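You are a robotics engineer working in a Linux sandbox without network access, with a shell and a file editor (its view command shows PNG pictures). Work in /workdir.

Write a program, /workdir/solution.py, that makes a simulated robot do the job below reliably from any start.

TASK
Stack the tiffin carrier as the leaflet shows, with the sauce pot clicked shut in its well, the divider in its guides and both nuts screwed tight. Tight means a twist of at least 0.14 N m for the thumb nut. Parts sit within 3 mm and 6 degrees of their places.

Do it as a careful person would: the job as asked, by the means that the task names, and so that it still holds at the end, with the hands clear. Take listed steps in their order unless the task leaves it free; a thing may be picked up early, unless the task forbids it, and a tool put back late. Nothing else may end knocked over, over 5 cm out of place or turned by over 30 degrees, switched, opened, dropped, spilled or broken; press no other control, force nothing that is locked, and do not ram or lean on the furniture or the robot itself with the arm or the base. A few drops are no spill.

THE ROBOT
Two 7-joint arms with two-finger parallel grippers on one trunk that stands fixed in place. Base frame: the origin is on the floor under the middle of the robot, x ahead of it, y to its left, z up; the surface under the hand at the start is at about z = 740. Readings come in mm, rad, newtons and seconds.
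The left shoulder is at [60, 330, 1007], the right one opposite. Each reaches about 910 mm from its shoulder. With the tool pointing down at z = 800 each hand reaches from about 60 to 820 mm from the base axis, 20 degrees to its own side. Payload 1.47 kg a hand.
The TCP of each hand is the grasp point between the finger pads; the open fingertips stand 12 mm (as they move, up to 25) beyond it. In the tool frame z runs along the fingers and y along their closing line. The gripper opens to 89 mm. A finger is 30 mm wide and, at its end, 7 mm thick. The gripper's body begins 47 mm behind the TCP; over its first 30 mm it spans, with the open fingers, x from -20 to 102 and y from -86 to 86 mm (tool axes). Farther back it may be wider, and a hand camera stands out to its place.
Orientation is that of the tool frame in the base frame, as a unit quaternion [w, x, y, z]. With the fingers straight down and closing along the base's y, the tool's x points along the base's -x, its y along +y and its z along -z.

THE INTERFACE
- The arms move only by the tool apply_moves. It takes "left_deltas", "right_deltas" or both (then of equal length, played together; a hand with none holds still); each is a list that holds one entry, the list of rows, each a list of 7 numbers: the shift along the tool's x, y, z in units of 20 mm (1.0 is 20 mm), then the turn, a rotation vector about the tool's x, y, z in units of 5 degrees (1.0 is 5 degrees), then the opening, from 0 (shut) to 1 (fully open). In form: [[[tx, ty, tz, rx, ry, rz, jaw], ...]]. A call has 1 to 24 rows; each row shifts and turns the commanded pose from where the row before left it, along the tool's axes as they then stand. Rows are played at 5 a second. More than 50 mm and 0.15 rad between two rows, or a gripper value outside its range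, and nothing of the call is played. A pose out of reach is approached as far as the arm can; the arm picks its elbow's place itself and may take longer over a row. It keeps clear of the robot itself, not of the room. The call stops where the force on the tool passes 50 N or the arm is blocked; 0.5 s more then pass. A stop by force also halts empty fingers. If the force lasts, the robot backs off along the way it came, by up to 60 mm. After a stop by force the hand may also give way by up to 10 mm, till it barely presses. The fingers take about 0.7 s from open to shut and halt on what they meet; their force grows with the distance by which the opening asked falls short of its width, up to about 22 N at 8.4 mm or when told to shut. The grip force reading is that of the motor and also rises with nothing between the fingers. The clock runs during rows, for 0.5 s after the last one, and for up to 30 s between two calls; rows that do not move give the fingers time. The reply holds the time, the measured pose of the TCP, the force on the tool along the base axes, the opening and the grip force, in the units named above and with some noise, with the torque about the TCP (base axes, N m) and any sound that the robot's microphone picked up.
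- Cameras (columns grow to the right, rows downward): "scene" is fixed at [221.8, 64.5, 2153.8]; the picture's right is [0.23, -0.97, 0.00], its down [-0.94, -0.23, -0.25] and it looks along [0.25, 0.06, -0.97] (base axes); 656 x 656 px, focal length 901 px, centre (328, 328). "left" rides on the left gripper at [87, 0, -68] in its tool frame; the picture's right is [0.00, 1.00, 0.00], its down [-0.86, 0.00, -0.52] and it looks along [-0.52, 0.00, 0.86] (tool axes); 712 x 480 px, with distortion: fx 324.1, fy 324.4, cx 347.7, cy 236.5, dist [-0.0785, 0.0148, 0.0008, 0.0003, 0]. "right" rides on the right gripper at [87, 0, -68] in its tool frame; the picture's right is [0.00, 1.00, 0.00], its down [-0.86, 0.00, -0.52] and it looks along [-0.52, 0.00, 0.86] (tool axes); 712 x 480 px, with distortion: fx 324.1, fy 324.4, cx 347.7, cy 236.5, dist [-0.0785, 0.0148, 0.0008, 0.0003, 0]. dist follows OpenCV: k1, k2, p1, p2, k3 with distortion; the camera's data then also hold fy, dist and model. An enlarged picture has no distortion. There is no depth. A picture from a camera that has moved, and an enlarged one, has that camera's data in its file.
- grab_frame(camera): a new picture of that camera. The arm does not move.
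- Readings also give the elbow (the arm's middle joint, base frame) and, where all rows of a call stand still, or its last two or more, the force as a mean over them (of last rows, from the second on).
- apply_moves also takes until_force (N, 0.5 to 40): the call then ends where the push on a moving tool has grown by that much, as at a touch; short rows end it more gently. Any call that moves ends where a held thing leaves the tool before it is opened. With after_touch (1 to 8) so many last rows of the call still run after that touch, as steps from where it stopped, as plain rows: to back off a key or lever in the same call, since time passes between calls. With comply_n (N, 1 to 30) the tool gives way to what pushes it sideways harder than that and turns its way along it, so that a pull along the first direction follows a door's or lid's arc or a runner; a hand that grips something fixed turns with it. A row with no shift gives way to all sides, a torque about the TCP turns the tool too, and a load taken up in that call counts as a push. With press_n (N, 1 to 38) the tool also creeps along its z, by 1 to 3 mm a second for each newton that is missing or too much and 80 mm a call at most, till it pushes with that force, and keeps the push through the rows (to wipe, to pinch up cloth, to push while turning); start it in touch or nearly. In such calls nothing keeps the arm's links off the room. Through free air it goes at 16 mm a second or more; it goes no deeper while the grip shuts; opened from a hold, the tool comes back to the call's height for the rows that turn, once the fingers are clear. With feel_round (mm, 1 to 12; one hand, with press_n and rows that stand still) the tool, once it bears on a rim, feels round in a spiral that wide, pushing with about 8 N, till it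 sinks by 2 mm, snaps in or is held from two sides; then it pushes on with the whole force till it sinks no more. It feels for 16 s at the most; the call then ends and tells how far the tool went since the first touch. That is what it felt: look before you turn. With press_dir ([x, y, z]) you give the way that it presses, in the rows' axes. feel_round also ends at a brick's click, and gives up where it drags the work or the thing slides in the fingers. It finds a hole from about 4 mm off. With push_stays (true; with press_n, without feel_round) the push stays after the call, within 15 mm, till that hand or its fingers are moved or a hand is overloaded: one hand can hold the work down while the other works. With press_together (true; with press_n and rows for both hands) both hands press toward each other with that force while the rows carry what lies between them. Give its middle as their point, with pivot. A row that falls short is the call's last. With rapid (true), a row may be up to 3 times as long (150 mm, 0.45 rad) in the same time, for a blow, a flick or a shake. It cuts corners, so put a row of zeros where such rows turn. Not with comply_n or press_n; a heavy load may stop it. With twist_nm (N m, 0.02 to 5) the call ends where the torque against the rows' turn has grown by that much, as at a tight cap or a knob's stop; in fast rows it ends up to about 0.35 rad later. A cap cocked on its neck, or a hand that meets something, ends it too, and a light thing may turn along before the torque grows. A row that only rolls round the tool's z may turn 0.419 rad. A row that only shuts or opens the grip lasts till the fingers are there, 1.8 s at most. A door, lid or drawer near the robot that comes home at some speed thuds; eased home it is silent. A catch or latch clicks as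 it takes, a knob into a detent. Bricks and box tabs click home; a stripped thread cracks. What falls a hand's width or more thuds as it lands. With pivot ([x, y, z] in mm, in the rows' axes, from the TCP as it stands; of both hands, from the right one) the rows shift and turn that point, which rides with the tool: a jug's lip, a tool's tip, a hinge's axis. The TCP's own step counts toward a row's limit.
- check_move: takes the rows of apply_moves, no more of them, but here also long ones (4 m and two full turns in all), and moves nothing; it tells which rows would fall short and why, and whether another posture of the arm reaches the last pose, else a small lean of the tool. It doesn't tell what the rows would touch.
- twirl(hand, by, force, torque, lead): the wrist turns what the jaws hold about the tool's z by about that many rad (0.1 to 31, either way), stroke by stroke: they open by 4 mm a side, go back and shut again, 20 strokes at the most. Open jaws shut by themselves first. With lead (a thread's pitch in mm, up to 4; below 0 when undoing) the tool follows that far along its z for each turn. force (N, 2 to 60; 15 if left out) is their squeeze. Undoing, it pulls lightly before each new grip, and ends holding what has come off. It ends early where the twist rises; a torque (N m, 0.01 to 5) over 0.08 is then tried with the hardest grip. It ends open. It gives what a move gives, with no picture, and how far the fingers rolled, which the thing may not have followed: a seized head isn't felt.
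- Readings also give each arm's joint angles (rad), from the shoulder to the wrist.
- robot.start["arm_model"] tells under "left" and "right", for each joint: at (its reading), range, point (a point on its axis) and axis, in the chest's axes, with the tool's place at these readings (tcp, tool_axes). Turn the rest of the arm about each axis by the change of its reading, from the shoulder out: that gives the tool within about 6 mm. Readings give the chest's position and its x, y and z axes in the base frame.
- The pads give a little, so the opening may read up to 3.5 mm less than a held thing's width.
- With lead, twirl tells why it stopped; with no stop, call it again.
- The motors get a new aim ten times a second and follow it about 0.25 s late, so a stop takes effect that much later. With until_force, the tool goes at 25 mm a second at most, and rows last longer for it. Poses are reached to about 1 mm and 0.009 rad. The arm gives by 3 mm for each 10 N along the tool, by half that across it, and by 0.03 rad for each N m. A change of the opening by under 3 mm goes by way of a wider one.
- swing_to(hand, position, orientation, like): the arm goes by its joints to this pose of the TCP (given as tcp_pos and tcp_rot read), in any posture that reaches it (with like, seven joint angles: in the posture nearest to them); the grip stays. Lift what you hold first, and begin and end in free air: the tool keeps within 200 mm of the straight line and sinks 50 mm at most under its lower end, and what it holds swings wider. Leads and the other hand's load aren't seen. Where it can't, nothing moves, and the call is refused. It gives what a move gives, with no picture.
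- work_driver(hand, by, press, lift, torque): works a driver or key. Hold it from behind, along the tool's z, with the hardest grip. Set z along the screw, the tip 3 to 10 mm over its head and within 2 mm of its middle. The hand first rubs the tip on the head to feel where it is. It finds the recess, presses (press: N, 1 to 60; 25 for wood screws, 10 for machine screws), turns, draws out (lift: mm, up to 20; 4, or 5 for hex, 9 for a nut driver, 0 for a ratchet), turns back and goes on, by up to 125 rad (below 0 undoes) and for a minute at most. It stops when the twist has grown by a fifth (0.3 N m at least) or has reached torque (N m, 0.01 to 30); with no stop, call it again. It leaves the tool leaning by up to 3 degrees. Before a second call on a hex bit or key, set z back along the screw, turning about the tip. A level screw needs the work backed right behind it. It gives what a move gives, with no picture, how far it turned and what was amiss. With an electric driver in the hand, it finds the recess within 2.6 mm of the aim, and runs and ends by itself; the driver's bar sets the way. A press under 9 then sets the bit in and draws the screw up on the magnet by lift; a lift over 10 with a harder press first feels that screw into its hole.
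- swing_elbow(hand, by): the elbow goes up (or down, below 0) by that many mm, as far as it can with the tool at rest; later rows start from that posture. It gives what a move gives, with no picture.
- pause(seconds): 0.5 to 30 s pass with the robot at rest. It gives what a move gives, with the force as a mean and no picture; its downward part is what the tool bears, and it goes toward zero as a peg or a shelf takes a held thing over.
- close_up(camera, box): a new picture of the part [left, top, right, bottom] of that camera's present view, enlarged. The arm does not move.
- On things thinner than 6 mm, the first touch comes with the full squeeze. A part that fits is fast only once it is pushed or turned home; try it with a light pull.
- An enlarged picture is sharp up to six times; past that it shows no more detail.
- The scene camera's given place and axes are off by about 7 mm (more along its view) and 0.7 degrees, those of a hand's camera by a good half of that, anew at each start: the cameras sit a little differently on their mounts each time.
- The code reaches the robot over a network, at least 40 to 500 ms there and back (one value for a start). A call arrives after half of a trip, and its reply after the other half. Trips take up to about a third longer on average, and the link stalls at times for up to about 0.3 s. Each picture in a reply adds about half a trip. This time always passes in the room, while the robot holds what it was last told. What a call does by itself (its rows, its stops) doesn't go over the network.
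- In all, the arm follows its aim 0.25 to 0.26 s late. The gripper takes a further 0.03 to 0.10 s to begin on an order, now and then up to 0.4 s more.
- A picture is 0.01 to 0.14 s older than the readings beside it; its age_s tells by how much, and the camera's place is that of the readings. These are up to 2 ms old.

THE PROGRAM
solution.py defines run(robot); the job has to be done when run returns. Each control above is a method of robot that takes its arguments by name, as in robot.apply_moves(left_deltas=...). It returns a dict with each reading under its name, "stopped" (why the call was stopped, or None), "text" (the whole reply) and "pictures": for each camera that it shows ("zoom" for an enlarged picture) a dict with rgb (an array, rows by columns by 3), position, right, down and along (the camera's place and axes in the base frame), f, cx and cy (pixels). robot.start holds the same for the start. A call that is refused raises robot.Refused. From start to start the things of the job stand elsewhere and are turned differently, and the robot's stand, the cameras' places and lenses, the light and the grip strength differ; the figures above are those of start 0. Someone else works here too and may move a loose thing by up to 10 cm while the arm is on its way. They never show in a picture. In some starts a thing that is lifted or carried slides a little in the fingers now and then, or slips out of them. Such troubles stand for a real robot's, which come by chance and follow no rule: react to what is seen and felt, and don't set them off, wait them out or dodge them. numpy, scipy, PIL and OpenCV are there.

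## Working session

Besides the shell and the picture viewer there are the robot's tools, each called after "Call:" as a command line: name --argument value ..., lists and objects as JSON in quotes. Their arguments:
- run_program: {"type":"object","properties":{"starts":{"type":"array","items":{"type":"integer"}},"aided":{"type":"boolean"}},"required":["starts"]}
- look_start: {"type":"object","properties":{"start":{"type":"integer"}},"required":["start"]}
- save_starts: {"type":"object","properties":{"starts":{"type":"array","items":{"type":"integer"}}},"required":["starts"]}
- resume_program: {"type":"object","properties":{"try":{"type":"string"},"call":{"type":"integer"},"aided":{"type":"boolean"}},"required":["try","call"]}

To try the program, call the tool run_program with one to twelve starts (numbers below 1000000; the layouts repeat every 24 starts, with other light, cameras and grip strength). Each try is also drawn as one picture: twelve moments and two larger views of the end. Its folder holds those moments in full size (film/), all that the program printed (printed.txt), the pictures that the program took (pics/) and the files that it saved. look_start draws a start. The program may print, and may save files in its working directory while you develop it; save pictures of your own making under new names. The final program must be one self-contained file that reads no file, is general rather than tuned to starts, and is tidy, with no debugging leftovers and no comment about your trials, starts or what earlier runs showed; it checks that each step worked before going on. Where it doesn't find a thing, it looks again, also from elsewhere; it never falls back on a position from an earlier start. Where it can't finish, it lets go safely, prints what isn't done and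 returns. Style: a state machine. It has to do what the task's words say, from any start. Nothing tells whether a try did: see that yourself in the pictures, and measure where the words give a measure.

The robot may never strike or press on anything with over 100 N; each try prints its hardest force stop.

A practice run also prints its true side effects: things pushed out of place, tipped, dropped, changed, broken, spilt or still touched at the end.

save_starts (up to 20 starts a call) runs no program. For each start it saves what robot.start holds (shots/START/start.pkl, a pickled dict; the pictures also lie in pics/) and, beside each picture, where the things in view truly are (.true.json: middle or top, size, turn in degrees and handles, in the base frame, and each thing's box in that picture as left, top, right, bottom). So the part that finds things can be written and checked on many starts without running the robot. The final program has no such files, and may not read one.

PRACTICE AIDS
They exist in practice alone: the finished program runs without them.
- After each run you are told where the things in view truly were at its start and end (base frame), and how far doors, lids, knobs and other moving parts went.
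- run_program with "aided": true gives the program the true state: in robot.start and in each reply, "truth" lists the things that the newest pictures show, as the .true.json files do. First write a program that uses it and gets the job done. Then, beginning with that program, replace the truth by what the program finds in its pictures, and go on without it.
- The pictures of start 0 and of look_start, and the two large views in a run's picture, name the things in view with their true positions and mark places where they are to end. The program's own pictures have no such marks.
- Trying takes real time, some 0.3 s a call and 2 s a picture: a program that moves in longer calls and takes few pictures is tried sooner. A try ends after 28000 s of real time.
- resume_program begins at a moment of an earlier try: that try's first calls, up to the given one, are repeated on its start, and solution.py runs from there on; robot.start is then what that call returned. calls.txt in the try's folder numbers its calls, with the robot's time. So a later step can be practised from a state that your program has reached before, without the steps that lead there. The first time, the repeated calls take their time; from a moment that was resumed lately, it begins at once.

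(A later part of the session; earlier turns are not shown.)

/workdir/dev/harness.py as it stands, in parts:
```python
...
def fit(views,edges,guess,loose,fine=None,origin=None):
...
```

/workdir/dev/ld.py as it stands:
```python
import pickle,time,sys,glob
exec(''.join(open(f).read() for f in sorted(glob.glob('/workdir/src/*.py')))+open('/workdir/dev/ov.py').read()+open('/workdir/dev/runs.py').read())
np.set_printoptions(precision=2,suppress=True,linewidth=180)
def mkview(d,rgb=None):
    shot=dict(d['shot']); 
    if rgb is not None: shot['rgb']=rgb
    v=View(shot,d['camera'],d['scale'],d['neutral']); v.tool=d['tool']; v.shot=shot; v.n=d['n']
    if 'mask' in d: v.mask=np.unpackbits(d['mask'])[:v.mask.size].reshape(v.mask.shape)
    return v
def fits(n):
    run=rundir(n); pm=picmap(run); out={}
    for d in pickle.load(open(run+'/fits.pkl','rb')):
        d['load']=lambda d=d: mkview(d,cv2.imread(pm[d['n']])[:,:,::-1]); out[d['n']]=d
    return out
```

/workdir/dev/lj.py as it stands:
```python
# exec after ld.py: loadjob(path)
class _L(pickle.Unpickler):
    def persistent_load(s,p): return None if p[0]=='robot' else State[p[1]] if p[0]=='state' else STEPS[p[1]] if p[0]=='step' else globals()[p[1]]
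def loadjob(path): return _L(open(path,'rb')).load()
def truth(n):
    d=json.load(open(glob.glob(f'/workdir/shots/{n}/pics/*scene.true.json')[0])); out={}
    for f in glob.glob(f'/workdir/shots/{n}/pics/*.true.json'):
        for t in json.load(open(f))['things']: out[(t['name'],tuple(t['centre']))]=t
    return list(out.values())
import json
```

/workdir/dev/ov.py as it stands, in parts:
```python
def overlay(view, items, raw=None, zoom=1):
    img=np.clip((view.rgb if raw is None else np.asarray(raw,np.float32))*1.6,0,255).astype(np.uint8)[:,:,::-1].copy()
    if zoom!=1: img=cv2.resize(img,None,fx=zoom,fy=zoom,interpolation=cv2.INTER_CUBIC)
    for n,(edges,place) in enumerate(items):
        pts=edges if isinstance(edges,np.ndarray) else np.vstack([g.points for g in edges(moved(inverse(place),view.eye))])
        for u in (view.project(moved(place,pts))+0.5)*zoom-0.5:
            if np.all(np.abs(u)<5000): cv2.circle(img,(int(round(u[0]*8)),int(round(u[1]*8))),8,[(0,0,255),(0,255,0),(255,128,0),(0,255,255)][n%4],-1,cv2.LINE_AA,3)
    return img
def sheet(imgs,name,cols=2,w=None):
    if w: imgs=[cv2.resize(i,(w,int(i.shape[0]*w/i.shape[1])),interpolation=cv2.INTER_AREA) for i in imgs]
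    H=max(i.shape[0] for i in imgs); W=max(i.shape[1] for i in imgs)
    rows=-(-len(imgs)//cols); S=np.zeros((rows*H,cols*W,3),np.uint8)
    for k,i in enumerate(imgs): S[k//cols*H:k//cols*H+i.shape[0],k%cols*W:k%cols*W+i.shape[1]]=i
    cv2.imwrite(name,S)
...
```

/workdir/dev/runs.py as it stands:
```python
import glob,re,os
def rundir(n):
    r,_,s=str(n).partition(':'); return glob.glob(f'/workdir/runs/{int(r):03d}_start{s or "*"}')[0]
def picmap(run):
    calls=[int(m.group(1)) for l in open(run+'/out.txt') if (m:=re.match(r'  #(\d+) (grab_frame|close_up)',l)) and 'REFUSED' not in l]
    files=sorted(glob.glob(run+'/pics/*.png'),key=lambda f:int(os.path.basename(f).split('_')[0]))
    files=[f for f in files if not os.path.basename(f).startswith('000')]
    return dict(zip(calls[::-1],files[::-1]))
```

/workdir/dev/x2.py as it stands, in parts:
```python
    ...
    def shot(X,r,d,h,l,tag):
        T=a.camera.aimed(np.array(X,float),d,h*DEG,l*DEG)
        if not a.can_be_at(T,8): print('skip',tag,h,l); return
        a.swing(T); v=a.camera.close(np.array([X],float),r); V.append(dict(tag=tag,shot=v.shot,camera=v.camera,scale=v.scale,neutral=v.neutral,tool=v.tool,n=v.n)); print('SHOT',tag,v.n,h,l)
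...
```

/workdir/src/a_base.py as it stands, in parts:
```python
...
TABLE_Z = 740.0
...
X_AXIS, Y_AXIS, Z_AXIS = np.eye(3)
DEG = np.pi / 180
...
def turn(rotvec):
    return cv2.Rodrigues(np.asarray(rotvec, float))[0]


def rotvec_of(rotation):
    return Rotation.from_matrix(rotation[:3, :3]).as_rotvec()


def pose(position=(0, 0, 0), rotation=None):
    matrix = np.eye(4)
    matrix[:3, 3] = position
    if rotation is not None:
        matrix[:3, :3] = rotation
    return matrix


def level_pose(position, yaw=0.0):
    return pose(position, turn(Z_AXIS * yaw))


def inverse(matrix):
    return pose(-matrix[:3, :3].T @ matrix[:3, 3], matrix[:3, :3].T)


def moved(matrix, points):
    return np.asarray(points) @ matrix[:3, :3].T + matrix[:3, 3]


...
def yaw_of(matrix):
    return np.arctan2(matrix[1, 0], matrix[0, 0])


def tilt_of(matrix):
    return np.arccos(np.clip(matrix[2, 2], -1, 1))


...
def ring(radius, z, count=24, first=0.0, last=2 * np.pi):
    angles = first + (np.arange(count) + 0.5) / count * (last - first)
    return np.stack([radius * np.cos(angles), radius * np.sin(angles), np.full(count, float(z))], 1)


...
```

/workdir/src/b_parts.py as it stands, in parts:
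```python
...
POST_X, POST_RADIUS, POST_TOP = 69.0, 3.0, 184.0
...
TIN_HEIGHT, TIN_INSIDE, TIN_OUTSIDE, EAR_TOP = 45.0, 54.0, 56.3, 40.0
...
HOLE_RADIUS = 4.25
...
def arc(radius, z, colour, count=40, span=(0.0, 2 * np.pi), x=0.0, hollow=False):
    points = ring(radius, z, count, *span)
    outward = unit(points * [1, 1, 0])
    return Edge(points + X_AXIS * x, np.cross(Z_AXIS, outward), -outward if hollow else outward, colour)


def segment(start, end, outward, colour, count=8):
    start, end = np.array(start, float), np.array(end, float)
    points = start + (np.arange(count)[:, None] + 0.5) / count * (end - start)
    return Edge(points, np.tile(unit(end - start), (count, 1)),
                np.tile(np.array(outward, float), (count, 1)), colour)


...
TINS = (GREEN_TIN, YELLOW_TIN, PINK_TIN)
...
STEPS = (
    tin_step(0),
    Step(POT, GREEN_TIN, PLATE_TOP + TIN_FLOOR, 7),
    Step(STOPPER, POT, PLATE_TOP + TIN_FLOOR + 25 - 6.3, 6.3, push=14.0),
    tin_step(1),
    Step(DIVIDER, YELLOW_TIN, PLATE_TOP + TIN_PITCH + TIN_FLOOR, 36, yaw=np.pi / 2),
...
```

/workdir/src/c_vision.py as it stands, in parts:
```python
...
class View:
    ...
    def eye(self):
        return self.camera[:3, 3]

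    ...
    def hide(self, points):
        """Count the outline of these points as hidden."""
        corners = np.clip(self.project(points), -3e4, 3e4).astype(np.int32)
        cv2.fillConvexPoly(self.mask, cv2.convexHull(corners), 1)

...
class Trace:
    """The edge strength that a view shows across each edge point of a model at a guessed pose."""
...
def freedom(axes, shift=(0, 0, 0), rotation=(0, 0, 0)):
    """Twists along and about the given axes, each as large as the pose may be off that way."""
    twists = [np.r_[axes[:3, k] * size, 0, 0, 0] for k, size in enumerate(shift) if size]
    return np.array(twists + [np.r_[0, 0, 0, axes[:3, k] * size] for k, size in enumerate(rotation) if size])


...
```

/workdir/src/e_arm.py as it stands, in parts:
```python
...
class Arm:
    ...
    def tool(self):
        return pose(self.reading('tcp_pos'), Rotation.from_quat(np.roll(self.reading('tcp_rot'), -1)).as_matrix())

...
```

View /workdir/dev/o.png

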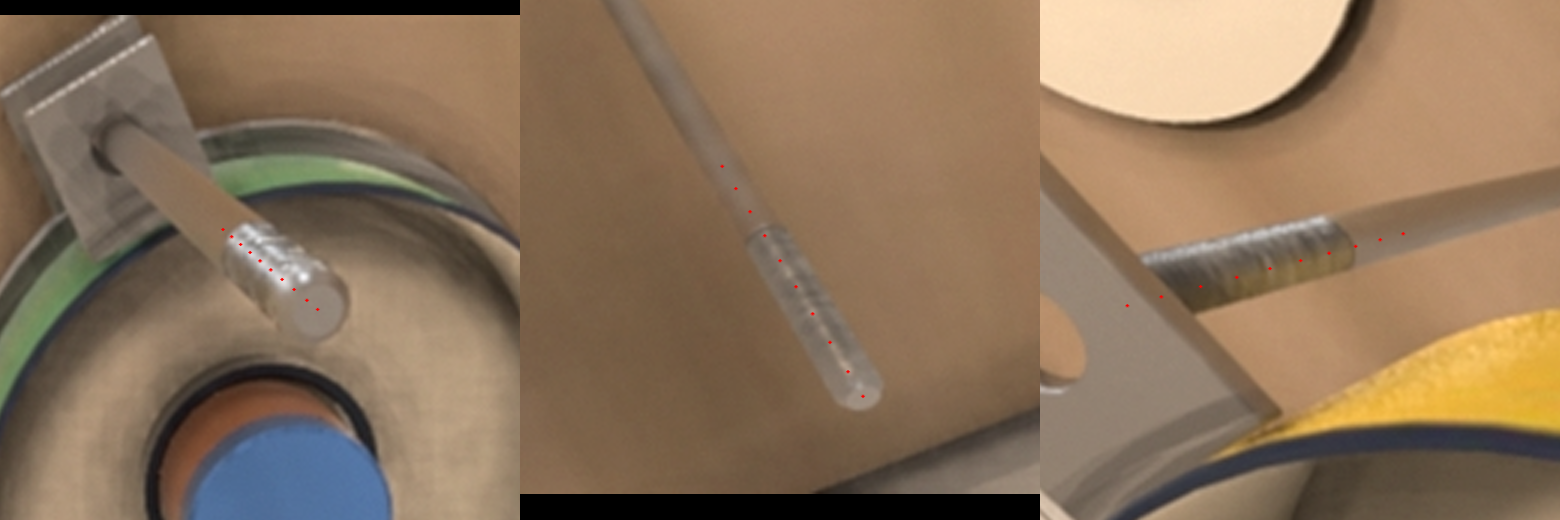

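```bash
cd /workdir; cp -r src src_v3; cat > dev/holds.py <<'E'
# collect in-hand pictures: list of dicts(run,n,kind,tool,guess(seen at take_hold),frame,state)
exec(open('dev/ld.py').read()); exec(open('dev/lj.py').read())
import re,os
def holds(run):
    F={}
    for d in pickle.load(open(run+'/fits.pkl','rb')):
        if d['who']=='read_hold': F.setdefault(d['n'],[]).append(d)
    pm=picmap(run); out=[]; state=None; ref=None; took=None; frame=None; width=0
    for l in open(run+'/out.txt'):
        m=re.match(r'== state_(\w+) step (\d+) call (\d+)',l)
        if m: state,step=m.group(1),int(m.group(2))
        m=re.match(r'  #\d+ .* w([\d.]+) F',l)
        if m: width=float(m.group(1))
        m=re.match(r' FIT (\w+) (\w+) #(\d+) at \[([^\]]*)\] yaw (\S+)',l)
        if not m: continue
        n=int(m.group(3))
        if m.group(2) in('posts','carrier_edges','frame_edges') and m.group(1)!='read_hold':
            p=[float(x) for x in m.group(4).split()]; frame=level_pose([*p[:2],TABLE_Z],float(m.group(5))*DEG)
        if m.group(1)=='take_hold': took=n
        if m.group(1)=='read_hold' and n in F and (not out or out[-1]['n']!=n):
            d=F[n][0]
            if n==took: ref=inverse(d['tool'])@d['place']
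            if ref is None: continue
            out.append(dict(run=run,n=n,step=step,state=state,ref=ref,d=d,file=pm[n],frame=frame,first=n==took,width=width))
    return out
def load(h): return mkview(h['d'],cv2.imread(h['file'])[:,:,::-1])
if __name__=='__main__' and 'holds' in sys.argv[0]:
    H=[h for r in sorted(glob.glob('runs/015_*')) if os.path.exists(r+'/fits.pkl') for h in holds(r)]
    pickle.dump(H,open('dev/holds.pkl','wb')); print(len(H))
E
python3 dev/holds.py; cat > dev/t9.py <<'E'
exec(open('dev/holds.py').read())
H=pickle.load(open('dev/holds.pkl','rb'))
def clarity(view,edges,place):
    t=Trace(view,edges,place,1.0)
    if not len(t.points): return 0
    s=np.log1p(t.strength); w=max(1,int(0.7*np.median(t.per_mm)/t.STEP))
    return ndimage.maximum_filter1d(s,w,axis=1)[:,t.half].sum()/max(len(s),30)
for h in H:
    if not (h['run'].endswith('start8') and h['n'] in(239,245,250,255) or h['run'].endswith('start1') and h['n'] in (152,157,161) or h['run'].endswith('start3') and h['n'] in (312,327,332,336,340)): continue
    v=load(h); kind=STEPS[h['step']].kind
    for x in(-POST_X,POST_X):
        if h['state']!='pick' and h['state']!='align':
            part=v.tool@h['ref']; lo=part[2,3]-TABLE_Z+EAR_TOP
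            if lo<POST_TOP: v.hide(moved(h['frame'],np.vstack([ring(4.5,z,8) for z in(lo,POST_TOP+1)])+X_AXIS*x))
    print(h['run'][-7:],h['n'],h['state'])
    for name,g,loose,fine in [('still',h['ref'],(1,1,.02),(.3,.01)),('mid',h['ref'],(3,3,.06),(.3,.01)),('wide',pose((0,0,3))@h['ref'],(5,8,.2),(1,.03))]:
        p,a=fit([v],kind.edges,v.tool@g,freedom(v.tool,(loose[0],0,loose[1]),(0,loose[2],0)),freedom(v.tool,(2,fine[0],2),(fine[1],.04,.01)),v.tool[:3,3])
        d=inverse(v.tool)@p@inverse(h['ref']); print('    ',name,d[:3,3],rotvec_of(d)/DEG,'agree %.2f clarity %.2f'%(a,clarity(v,kind.edges,p)))
E
python3 dev/t9.py
```

```text
334
_start1 152 enter
     still [-0.24 -0.16  0.34] [-0.09  0.01  0.12] agree 0.89 clarity 1.87
     mid [-0.23 -0.16  0.32] [-0.1   0.    0.11] agree 0.93 clarity 1.87
     wide [-0.45 -0.3   0.8 ] [-0.14  0.52  0.31] agree 0.93 clarity 1.83
_start1 157 seat
     still [-1.3  -0.13 -0.37] [0.15 1.72 0.04] agree 0.33 clarity 0.65
     mid [ 0.38 -0.15  0.74] [0.77 5.09 0.66] agree 0.60 clarity 1.14
     wide [-2.35 -0.    0.46] [0.54 6.45 0.46] agree 0.93 clarity 1.87
_start1 161 seat
     still [-1.11  0.15 -1.51] [-0.18  1.19 -0.09] agree 0.39 clarity 0.69
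     mid [1.81 0.   0.17] [ 0.58  4.95 -0.59] agree 0.69 clarity 1.33
     wide [-2.25  0.11  0.49] [0.64 6.29 0.33] agree 0.95 clarity 1.93
_start3 312 pick
     still [ 0.1  -0.1   0.12] [-0.27  0.38  0.  ] agree 0.82 clarity 2.03
     mid [ 0.07 -0.1   0.19] [-0.3   0.37 -0.  ] agree 0.81 clarity 2.02
     wide [ 0.07 -0.1   0.19] [-0.3   0.38 -0.  ] agree 0.81 clarity 2.02
_start3 327 enter
     still [-0.06 -0.09 -0.46] [ 0.35 -0.37 -0.15] agree 0.70 clarity 1.61
     mid [-0.02 -0.11 -0.38] [ 0.22 -0.25 -0.15] agree 0.72 clarity 1.62
     wide [-0.03 -0.1  -0.4 ] [ 0.26 -0.28 -0.14] agree 0.73 clarity 1.62
_start3 332 seat
     still [ 0.25 -0.02 -0.25] [ 0.19 -0.51  0.13] agree 0.60 clarity 1.41
     mid [ 0.24 -0.02 -0.25] [ 0.19 -0.52  0.12] agree 0.61 clarity 1.41
     wide [ 0.25 -0.03 -0.2 ] [ 0.13 -0.45  0.12] agree 0.59 clarity 1.42
_start3 336 seat
     still [ 0.33 -0.06 -0.34] [ 0.23 -0.67  0.16] agree 0.72 clarity 1.93
     mid [ 0.33 -0.06 -0.32] [ 0.24 -0.71  0.15] agree 0.71 clarity 1.92
     wide [ 0.3  -0.08 -0.12] [-0.02 -0.61  0.14] agree 0.74 clarity 1.93
_start3 340 seat
     still [ 0.38 -0.02 -0.53] [ 0.36 -0.92  0.12] agree 0.70 clarity 1.43
     mid [ 0.4  -0.08 -0.12] [ 0.09 -1.06  0.09] agree 0.69 clarity 1.48
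     wide [ 0.39 -0.06 -0.43] [ 0.25 -0.9   0.12] agree 0.68 clarity 1.46
_start8 239 pick
     still [-0.01 -0.02  0.03] [ 0.01 -0.01 -0.  ] agree 0.99 clarity 1.71
     mid [-0.01 -0.02  0.03] [ 0.01 -0.01 -0.  ] agree 0.99 clarity 1.71
     wide [-0.   -0.03  0.03] [ 0.   -0.02 -0.01] agree 1.00 clarity 1.71
_start8 245 align
     still [0.96 0.25 0.78] [-0.35 -0.06 -0.45] agree 0.63 clarity 1.36
     mid [1.3  0.01 2.85] [ 0.2  -2.33  0.4 ] agree 0.84 clarity 1.57
     wide [1.29 0.03 2.87] [ 0.23 -2.33  0.4 ] agree 0.84 clarity 1.56
_start8 250 enter
     still [0.86 0.01 1.83] [ 0.11  0.19 -0.57] agree 0.62 clarity 1.41
     mid [ 1.02 -0.1   3.7 ] [ 0.65 -2.28  0.47] agree 0.85 clarity 1.55
     wide [ 0.98 -0.08  3.84] [ 0.74 -2.26  0.49] agree 0.84 clarity 1.55
_start8 255 enter
     still [0.71 0.22 1.42] [ 0.22  0.18 -0.25] agree 0.62 clarity 1.37
     mid [ 1.12 -0.18  3.67] [ 0.86 -2.46  0.4 ] agree 0.84 clarity 1.61
     wide [ 1.05 -0.17  3.89] [ 0.99 -2.43  0.43] agree 0.84 clarity 1.62
```

```bash
cd /workdir; cat > dev/t10.py <<'E'
exec(open('dev/t9.py').read().split('for h in H')[0])
rng=np.random.default_rng(0); ims=[]
for h in H:
    if not (h['run'].endswith('start8') and h['n'] in(245,255)): continue
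    v=load(h); kind=STEPS[h['step']].kind; R=[]
    for k in range(60):
        g=pose(rng.normal(0,1,3)*[2,1,3]+[0,0,4],turn(rng.normal(0,1,3)*[.04,.04,.015]))@h['ref']
        p,a=fit([v],kind.edges,v.tool@g,freedom(v.tool,(0,0,4),(.05,.05,0)),freedom(v.tool,(3,2,3),(.04,.04,.03)),v.tool[:3,3])
        R.append((clarity(v,kind.edges,p),a,p))
    R.sort(key=lambda r:-r[0])
    for c,a,p in R[:12:2]:
        d=inverse(v.tool)@p@inverse(h['ref']); print(h['n'],d[:3,3],rotvec_of(d)/DEG,'agree %.2f clarity %.2f'%(a,c))
    ims.append(overlay(v,[(kind.edges,R[0][2])],v.shot['rgb']/1.3,2))
sheet(ims,'dev/o.png',1)
E
python3 dev/t10.py
```

```text
245 [-2.25 -1.07  2.21] [-0.41 -1.28  2.31] agree 0.80 clarity 1.63
245 [0.79 1.2  2.44] [ 0.47 -1.69  0.77] agree 0.76 clarity 1.60
245 [ 1.14 -0.18  3.42] [ 0.44 -2.45  0.37] agree 0.83 clarity 1.57
245 [ 1.2  -0.13  3.14] [ 0.32 -2.37  0.42] agree 0.86 clarity 1.57
245 [ 1.13 -0.39  3.25] [ 0.3  -2.42  0.47] agree 0.84 clarity 1.57
245 [ 1.28 -0.11  2.71] [ 0.09 -2.33  0.44] agree 0.81 clarity 1.56
255 [-2.03  0.13  0.71] [-0.42 -0.73  2.53] agree 0.88 clarity 1.78
255 [-0.13  0.73  4.54] [ 1.87 -1.51  1.22] agree 0.79 clarity 1.66
255 [ 0.73 -0.01  4.49] [ 1.45 -2.21  0.6 ] agree 0.85 clarity 1.64
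255 [ 0.84 -0.31  4.39] [ 1.25 -2.41  0.53] agree 0.87 clarity 1.63
255 [ 0.9 -0.1  4.1] [ 1.15 -2.36  0.51] agree 0.86 clarity 1.62
255 [1.22 1.21 2.09] [ 0.53 -1.94  0.51] agree 0.80 clarity 1.62
```

View /workdir/dev/o.png

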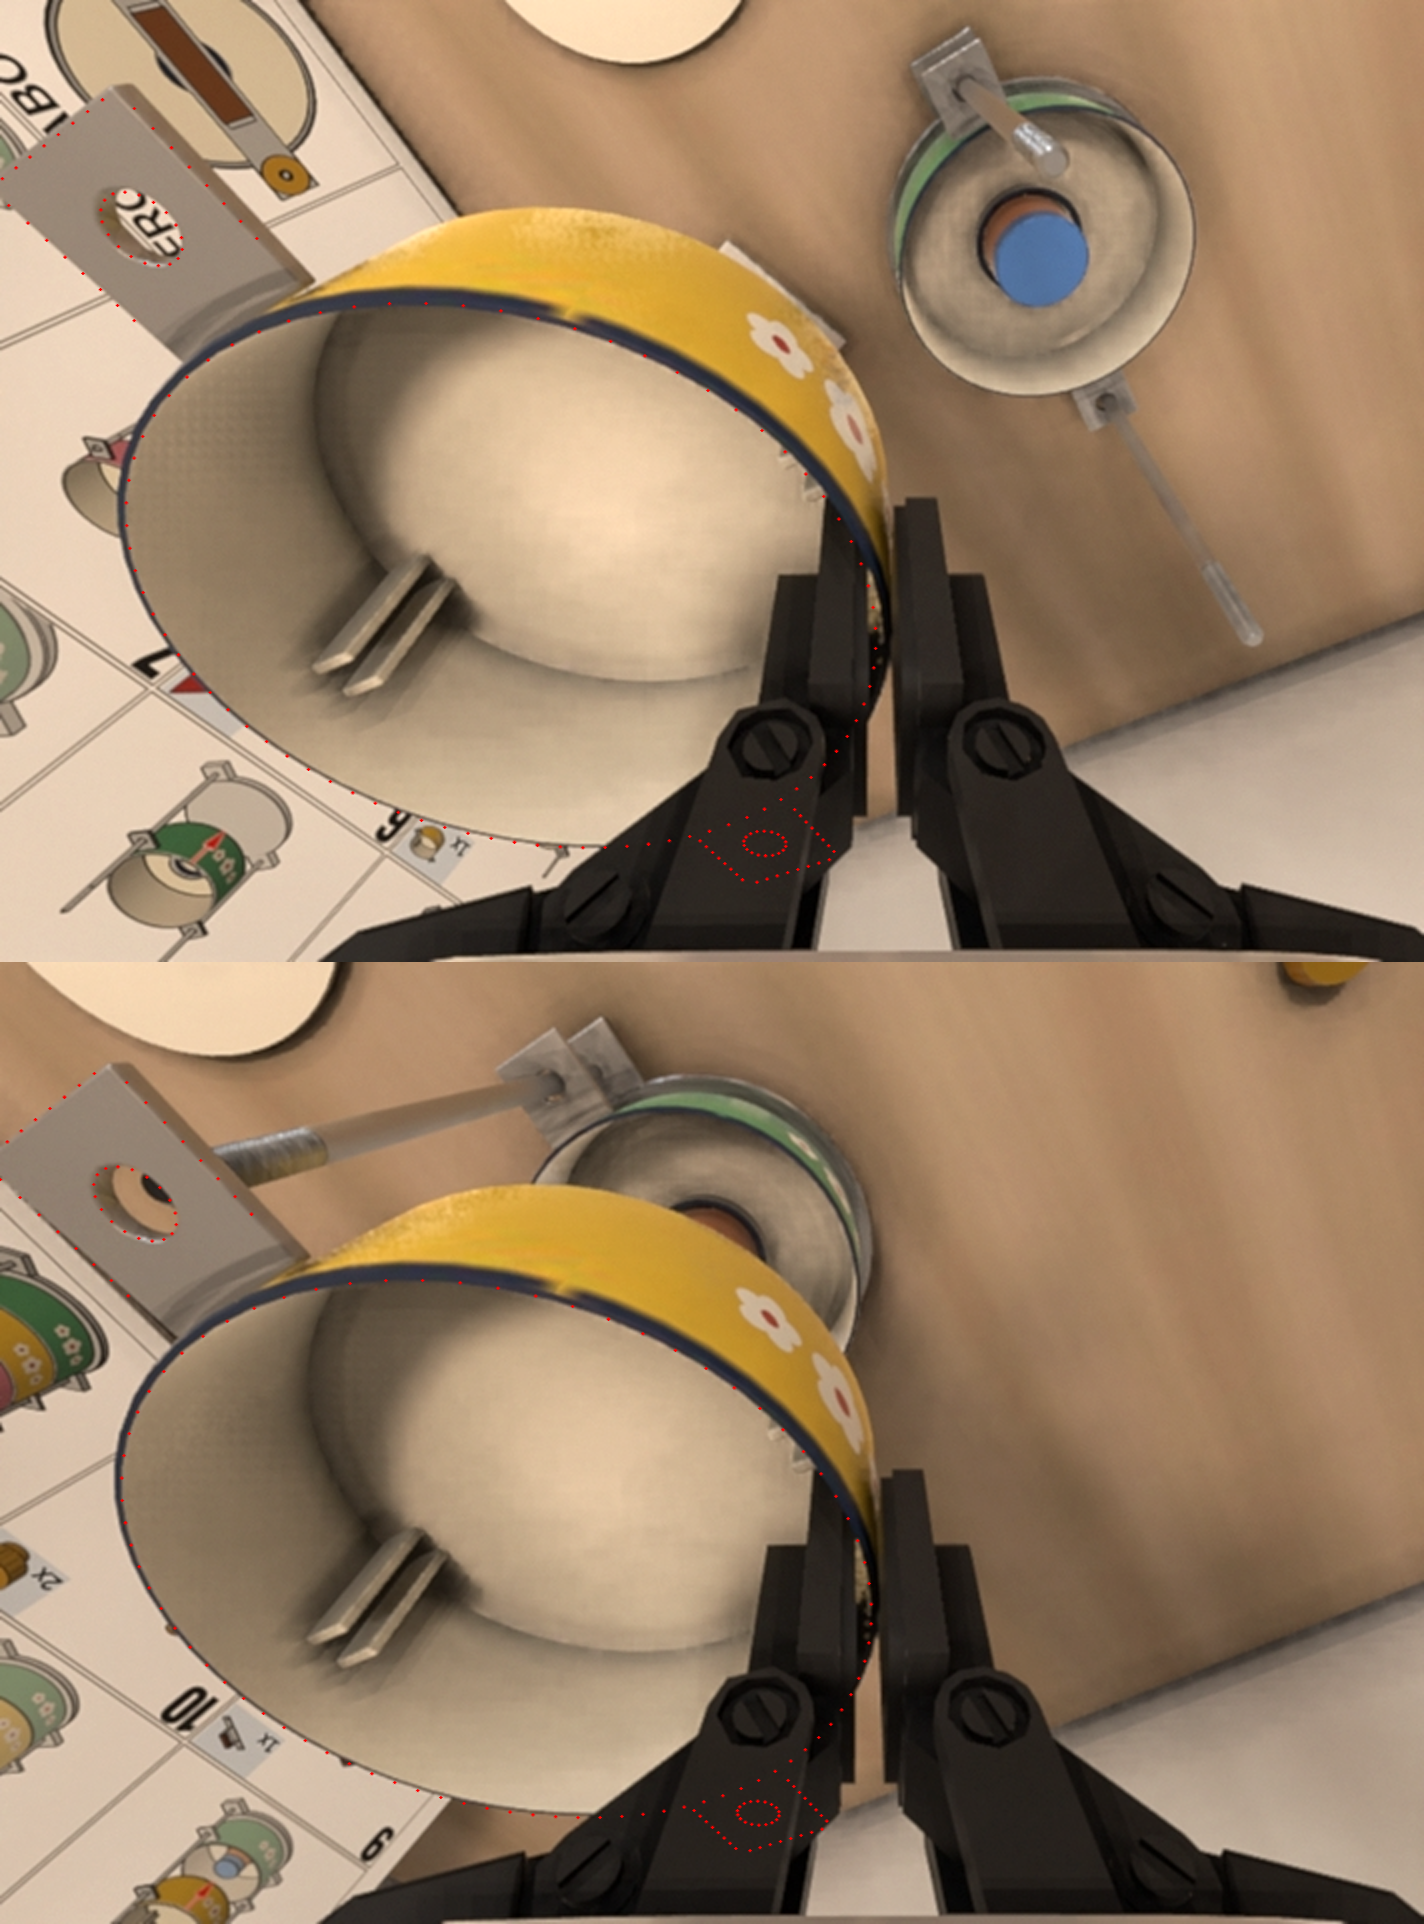

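```bash
cd /workdir; cat > dev/t11.py <<'E'
exec(open('dev/t9.py').read().split('for h in H')[0])
def mklug(t,crease):
    def lug(eye, side, start, end, half_width, z, holed=True):
        edges=[]
        sides=[([side*end,1-half_width],[side*end,half_width-1],X_AXIS*side)]+[([side*start,y*half_width],[side*(end-1),y*half_width],Y_AXIS*y) for y in(-1,1)]
        for a,b,out in sides:
            low=z-t*((eye[:2]-a)@out[:2]>0)
            edges.append(segment([*a,low],[*b,low],out,'steel'))
        if holed:
            x=side*POST_X; towards=np.arctan2(eye[1],eye[0]-x)
            lost=np.arcsin(min(1,t*np.hypot(eye[0]-x,eye[1])/(eye[2]-z)/(2*HOLE_RADIUS))); half=np.pi/2-lost
            if crease: edges.append(arc(HOLE_RADIUS,z,'steel',18,x=x,hollow=True))
            elif half>0.4:
                edges+=[arc(HOLE_RADIUS,z,'steel',9,(towards-half,towards+half),x,True),arc(HOLE_RADIUS,z-t,'steel',9,(towards+np.pi-half,towards+np.pi+half),x,True)]
        return edges
    return lambda eye:[arc(TIN_INSIDE,TIN_HEIGHT,'cream',80)]+[e for s in(-1,1) for e in lug(eye,s,61,80,11,EAR_TOP)]
S=[(load(h),h) for h in H if h['first'] and STEPS[h['step']].kind in TINS]
print(len(S))
for t,crease in[(0,1),(2,1),(2.5,1),(3,1),(3.5,1),(2,0),(2.5,0),(3,0),(3.5,0)]:
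    E=mklug(t,crease); R=[]
    for v,h in S:
        P=v.tool@h['ref']; P=level_pose([*P[:2,3],TABLE_Z],yaw_of(P))
        p,a=fit([v],E,P,freedom(np.eye(3),(1,1,0),(0,0,.01)),freedom(np.eye(3),(2,2,2),(.03,.03,.03)))
        R.append((clarity(v,E,p),a,p[2,3]-TABLE_Z,tilt_of(p)/DEG))
    R=np.array(R); print(t,crease,'clarity, agree, dz, tilt',R.mean(0),'sd',R.std(0),'min',R.min(0))
E
python3 dev/t11.py
```

```text
18
0 1 clarity, agree, dz, tilt [1.92 0.94 0.1  0.27] sd [0.17 0.04 0.31 0.19] min [ 1.63  0.86 -0.36  0.08]
2 1 clarity, agree, dz, tilt [1.85 0.94 0.06 0.27] sd [0.17 0.04 0.32 0.2 ] min [ 1.55  0.83 -0.39  0.05]
2.5 1 clarity, agree, dz, tilt [ 1.84  0.94 -0.06  0.25] sd [0.17 0.04 0.29 0.21] min [ 1.53  0.85 -0.59  0.08]
3 1 clarity, agree, dz, tilt [ 1.84  0.92 -0.05  0.28] sd [0.18 0.04 0.33 0.22] min [ 1.52  0.83 -0.89  0.06]
3.5 1 clarity, agree, dz, tilt [ 1.82  0.88 -0.04  0.3 ] sd [0.18 0.05 0.39 0.23] min [ 1.51  0.75 -1.27  0.05]
2 0 clarity, agree, dz, tilt [ 1.78  0.92 -0.03  0.29] sd [0.16 0.07 0.26 0.19] min [ 1.49  0.72 -0.5   0.06]
2.5 0 clarity, agree, dz, tilt [ 1.78  0.93 -0.07  0.25] sd [0.17 0.06 0.26 0.21] min [ 1.47  0.73 -0.57  0.08]
3 0 clarity, agree, dz, tilt [ 1.78  0.9  -0.11  0.29] sd [0.17 0.05 0.35 0.23] min [ 1.49  0.78 -0.98  0.06]
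3.5 0 clarity, agree, dz, tilt [ 1.72  0.85 -0.11  0.3 ] sd [0.18 0.07 0.3  0.23] min [ 1.39  0.71 -0.84  0.07]
```

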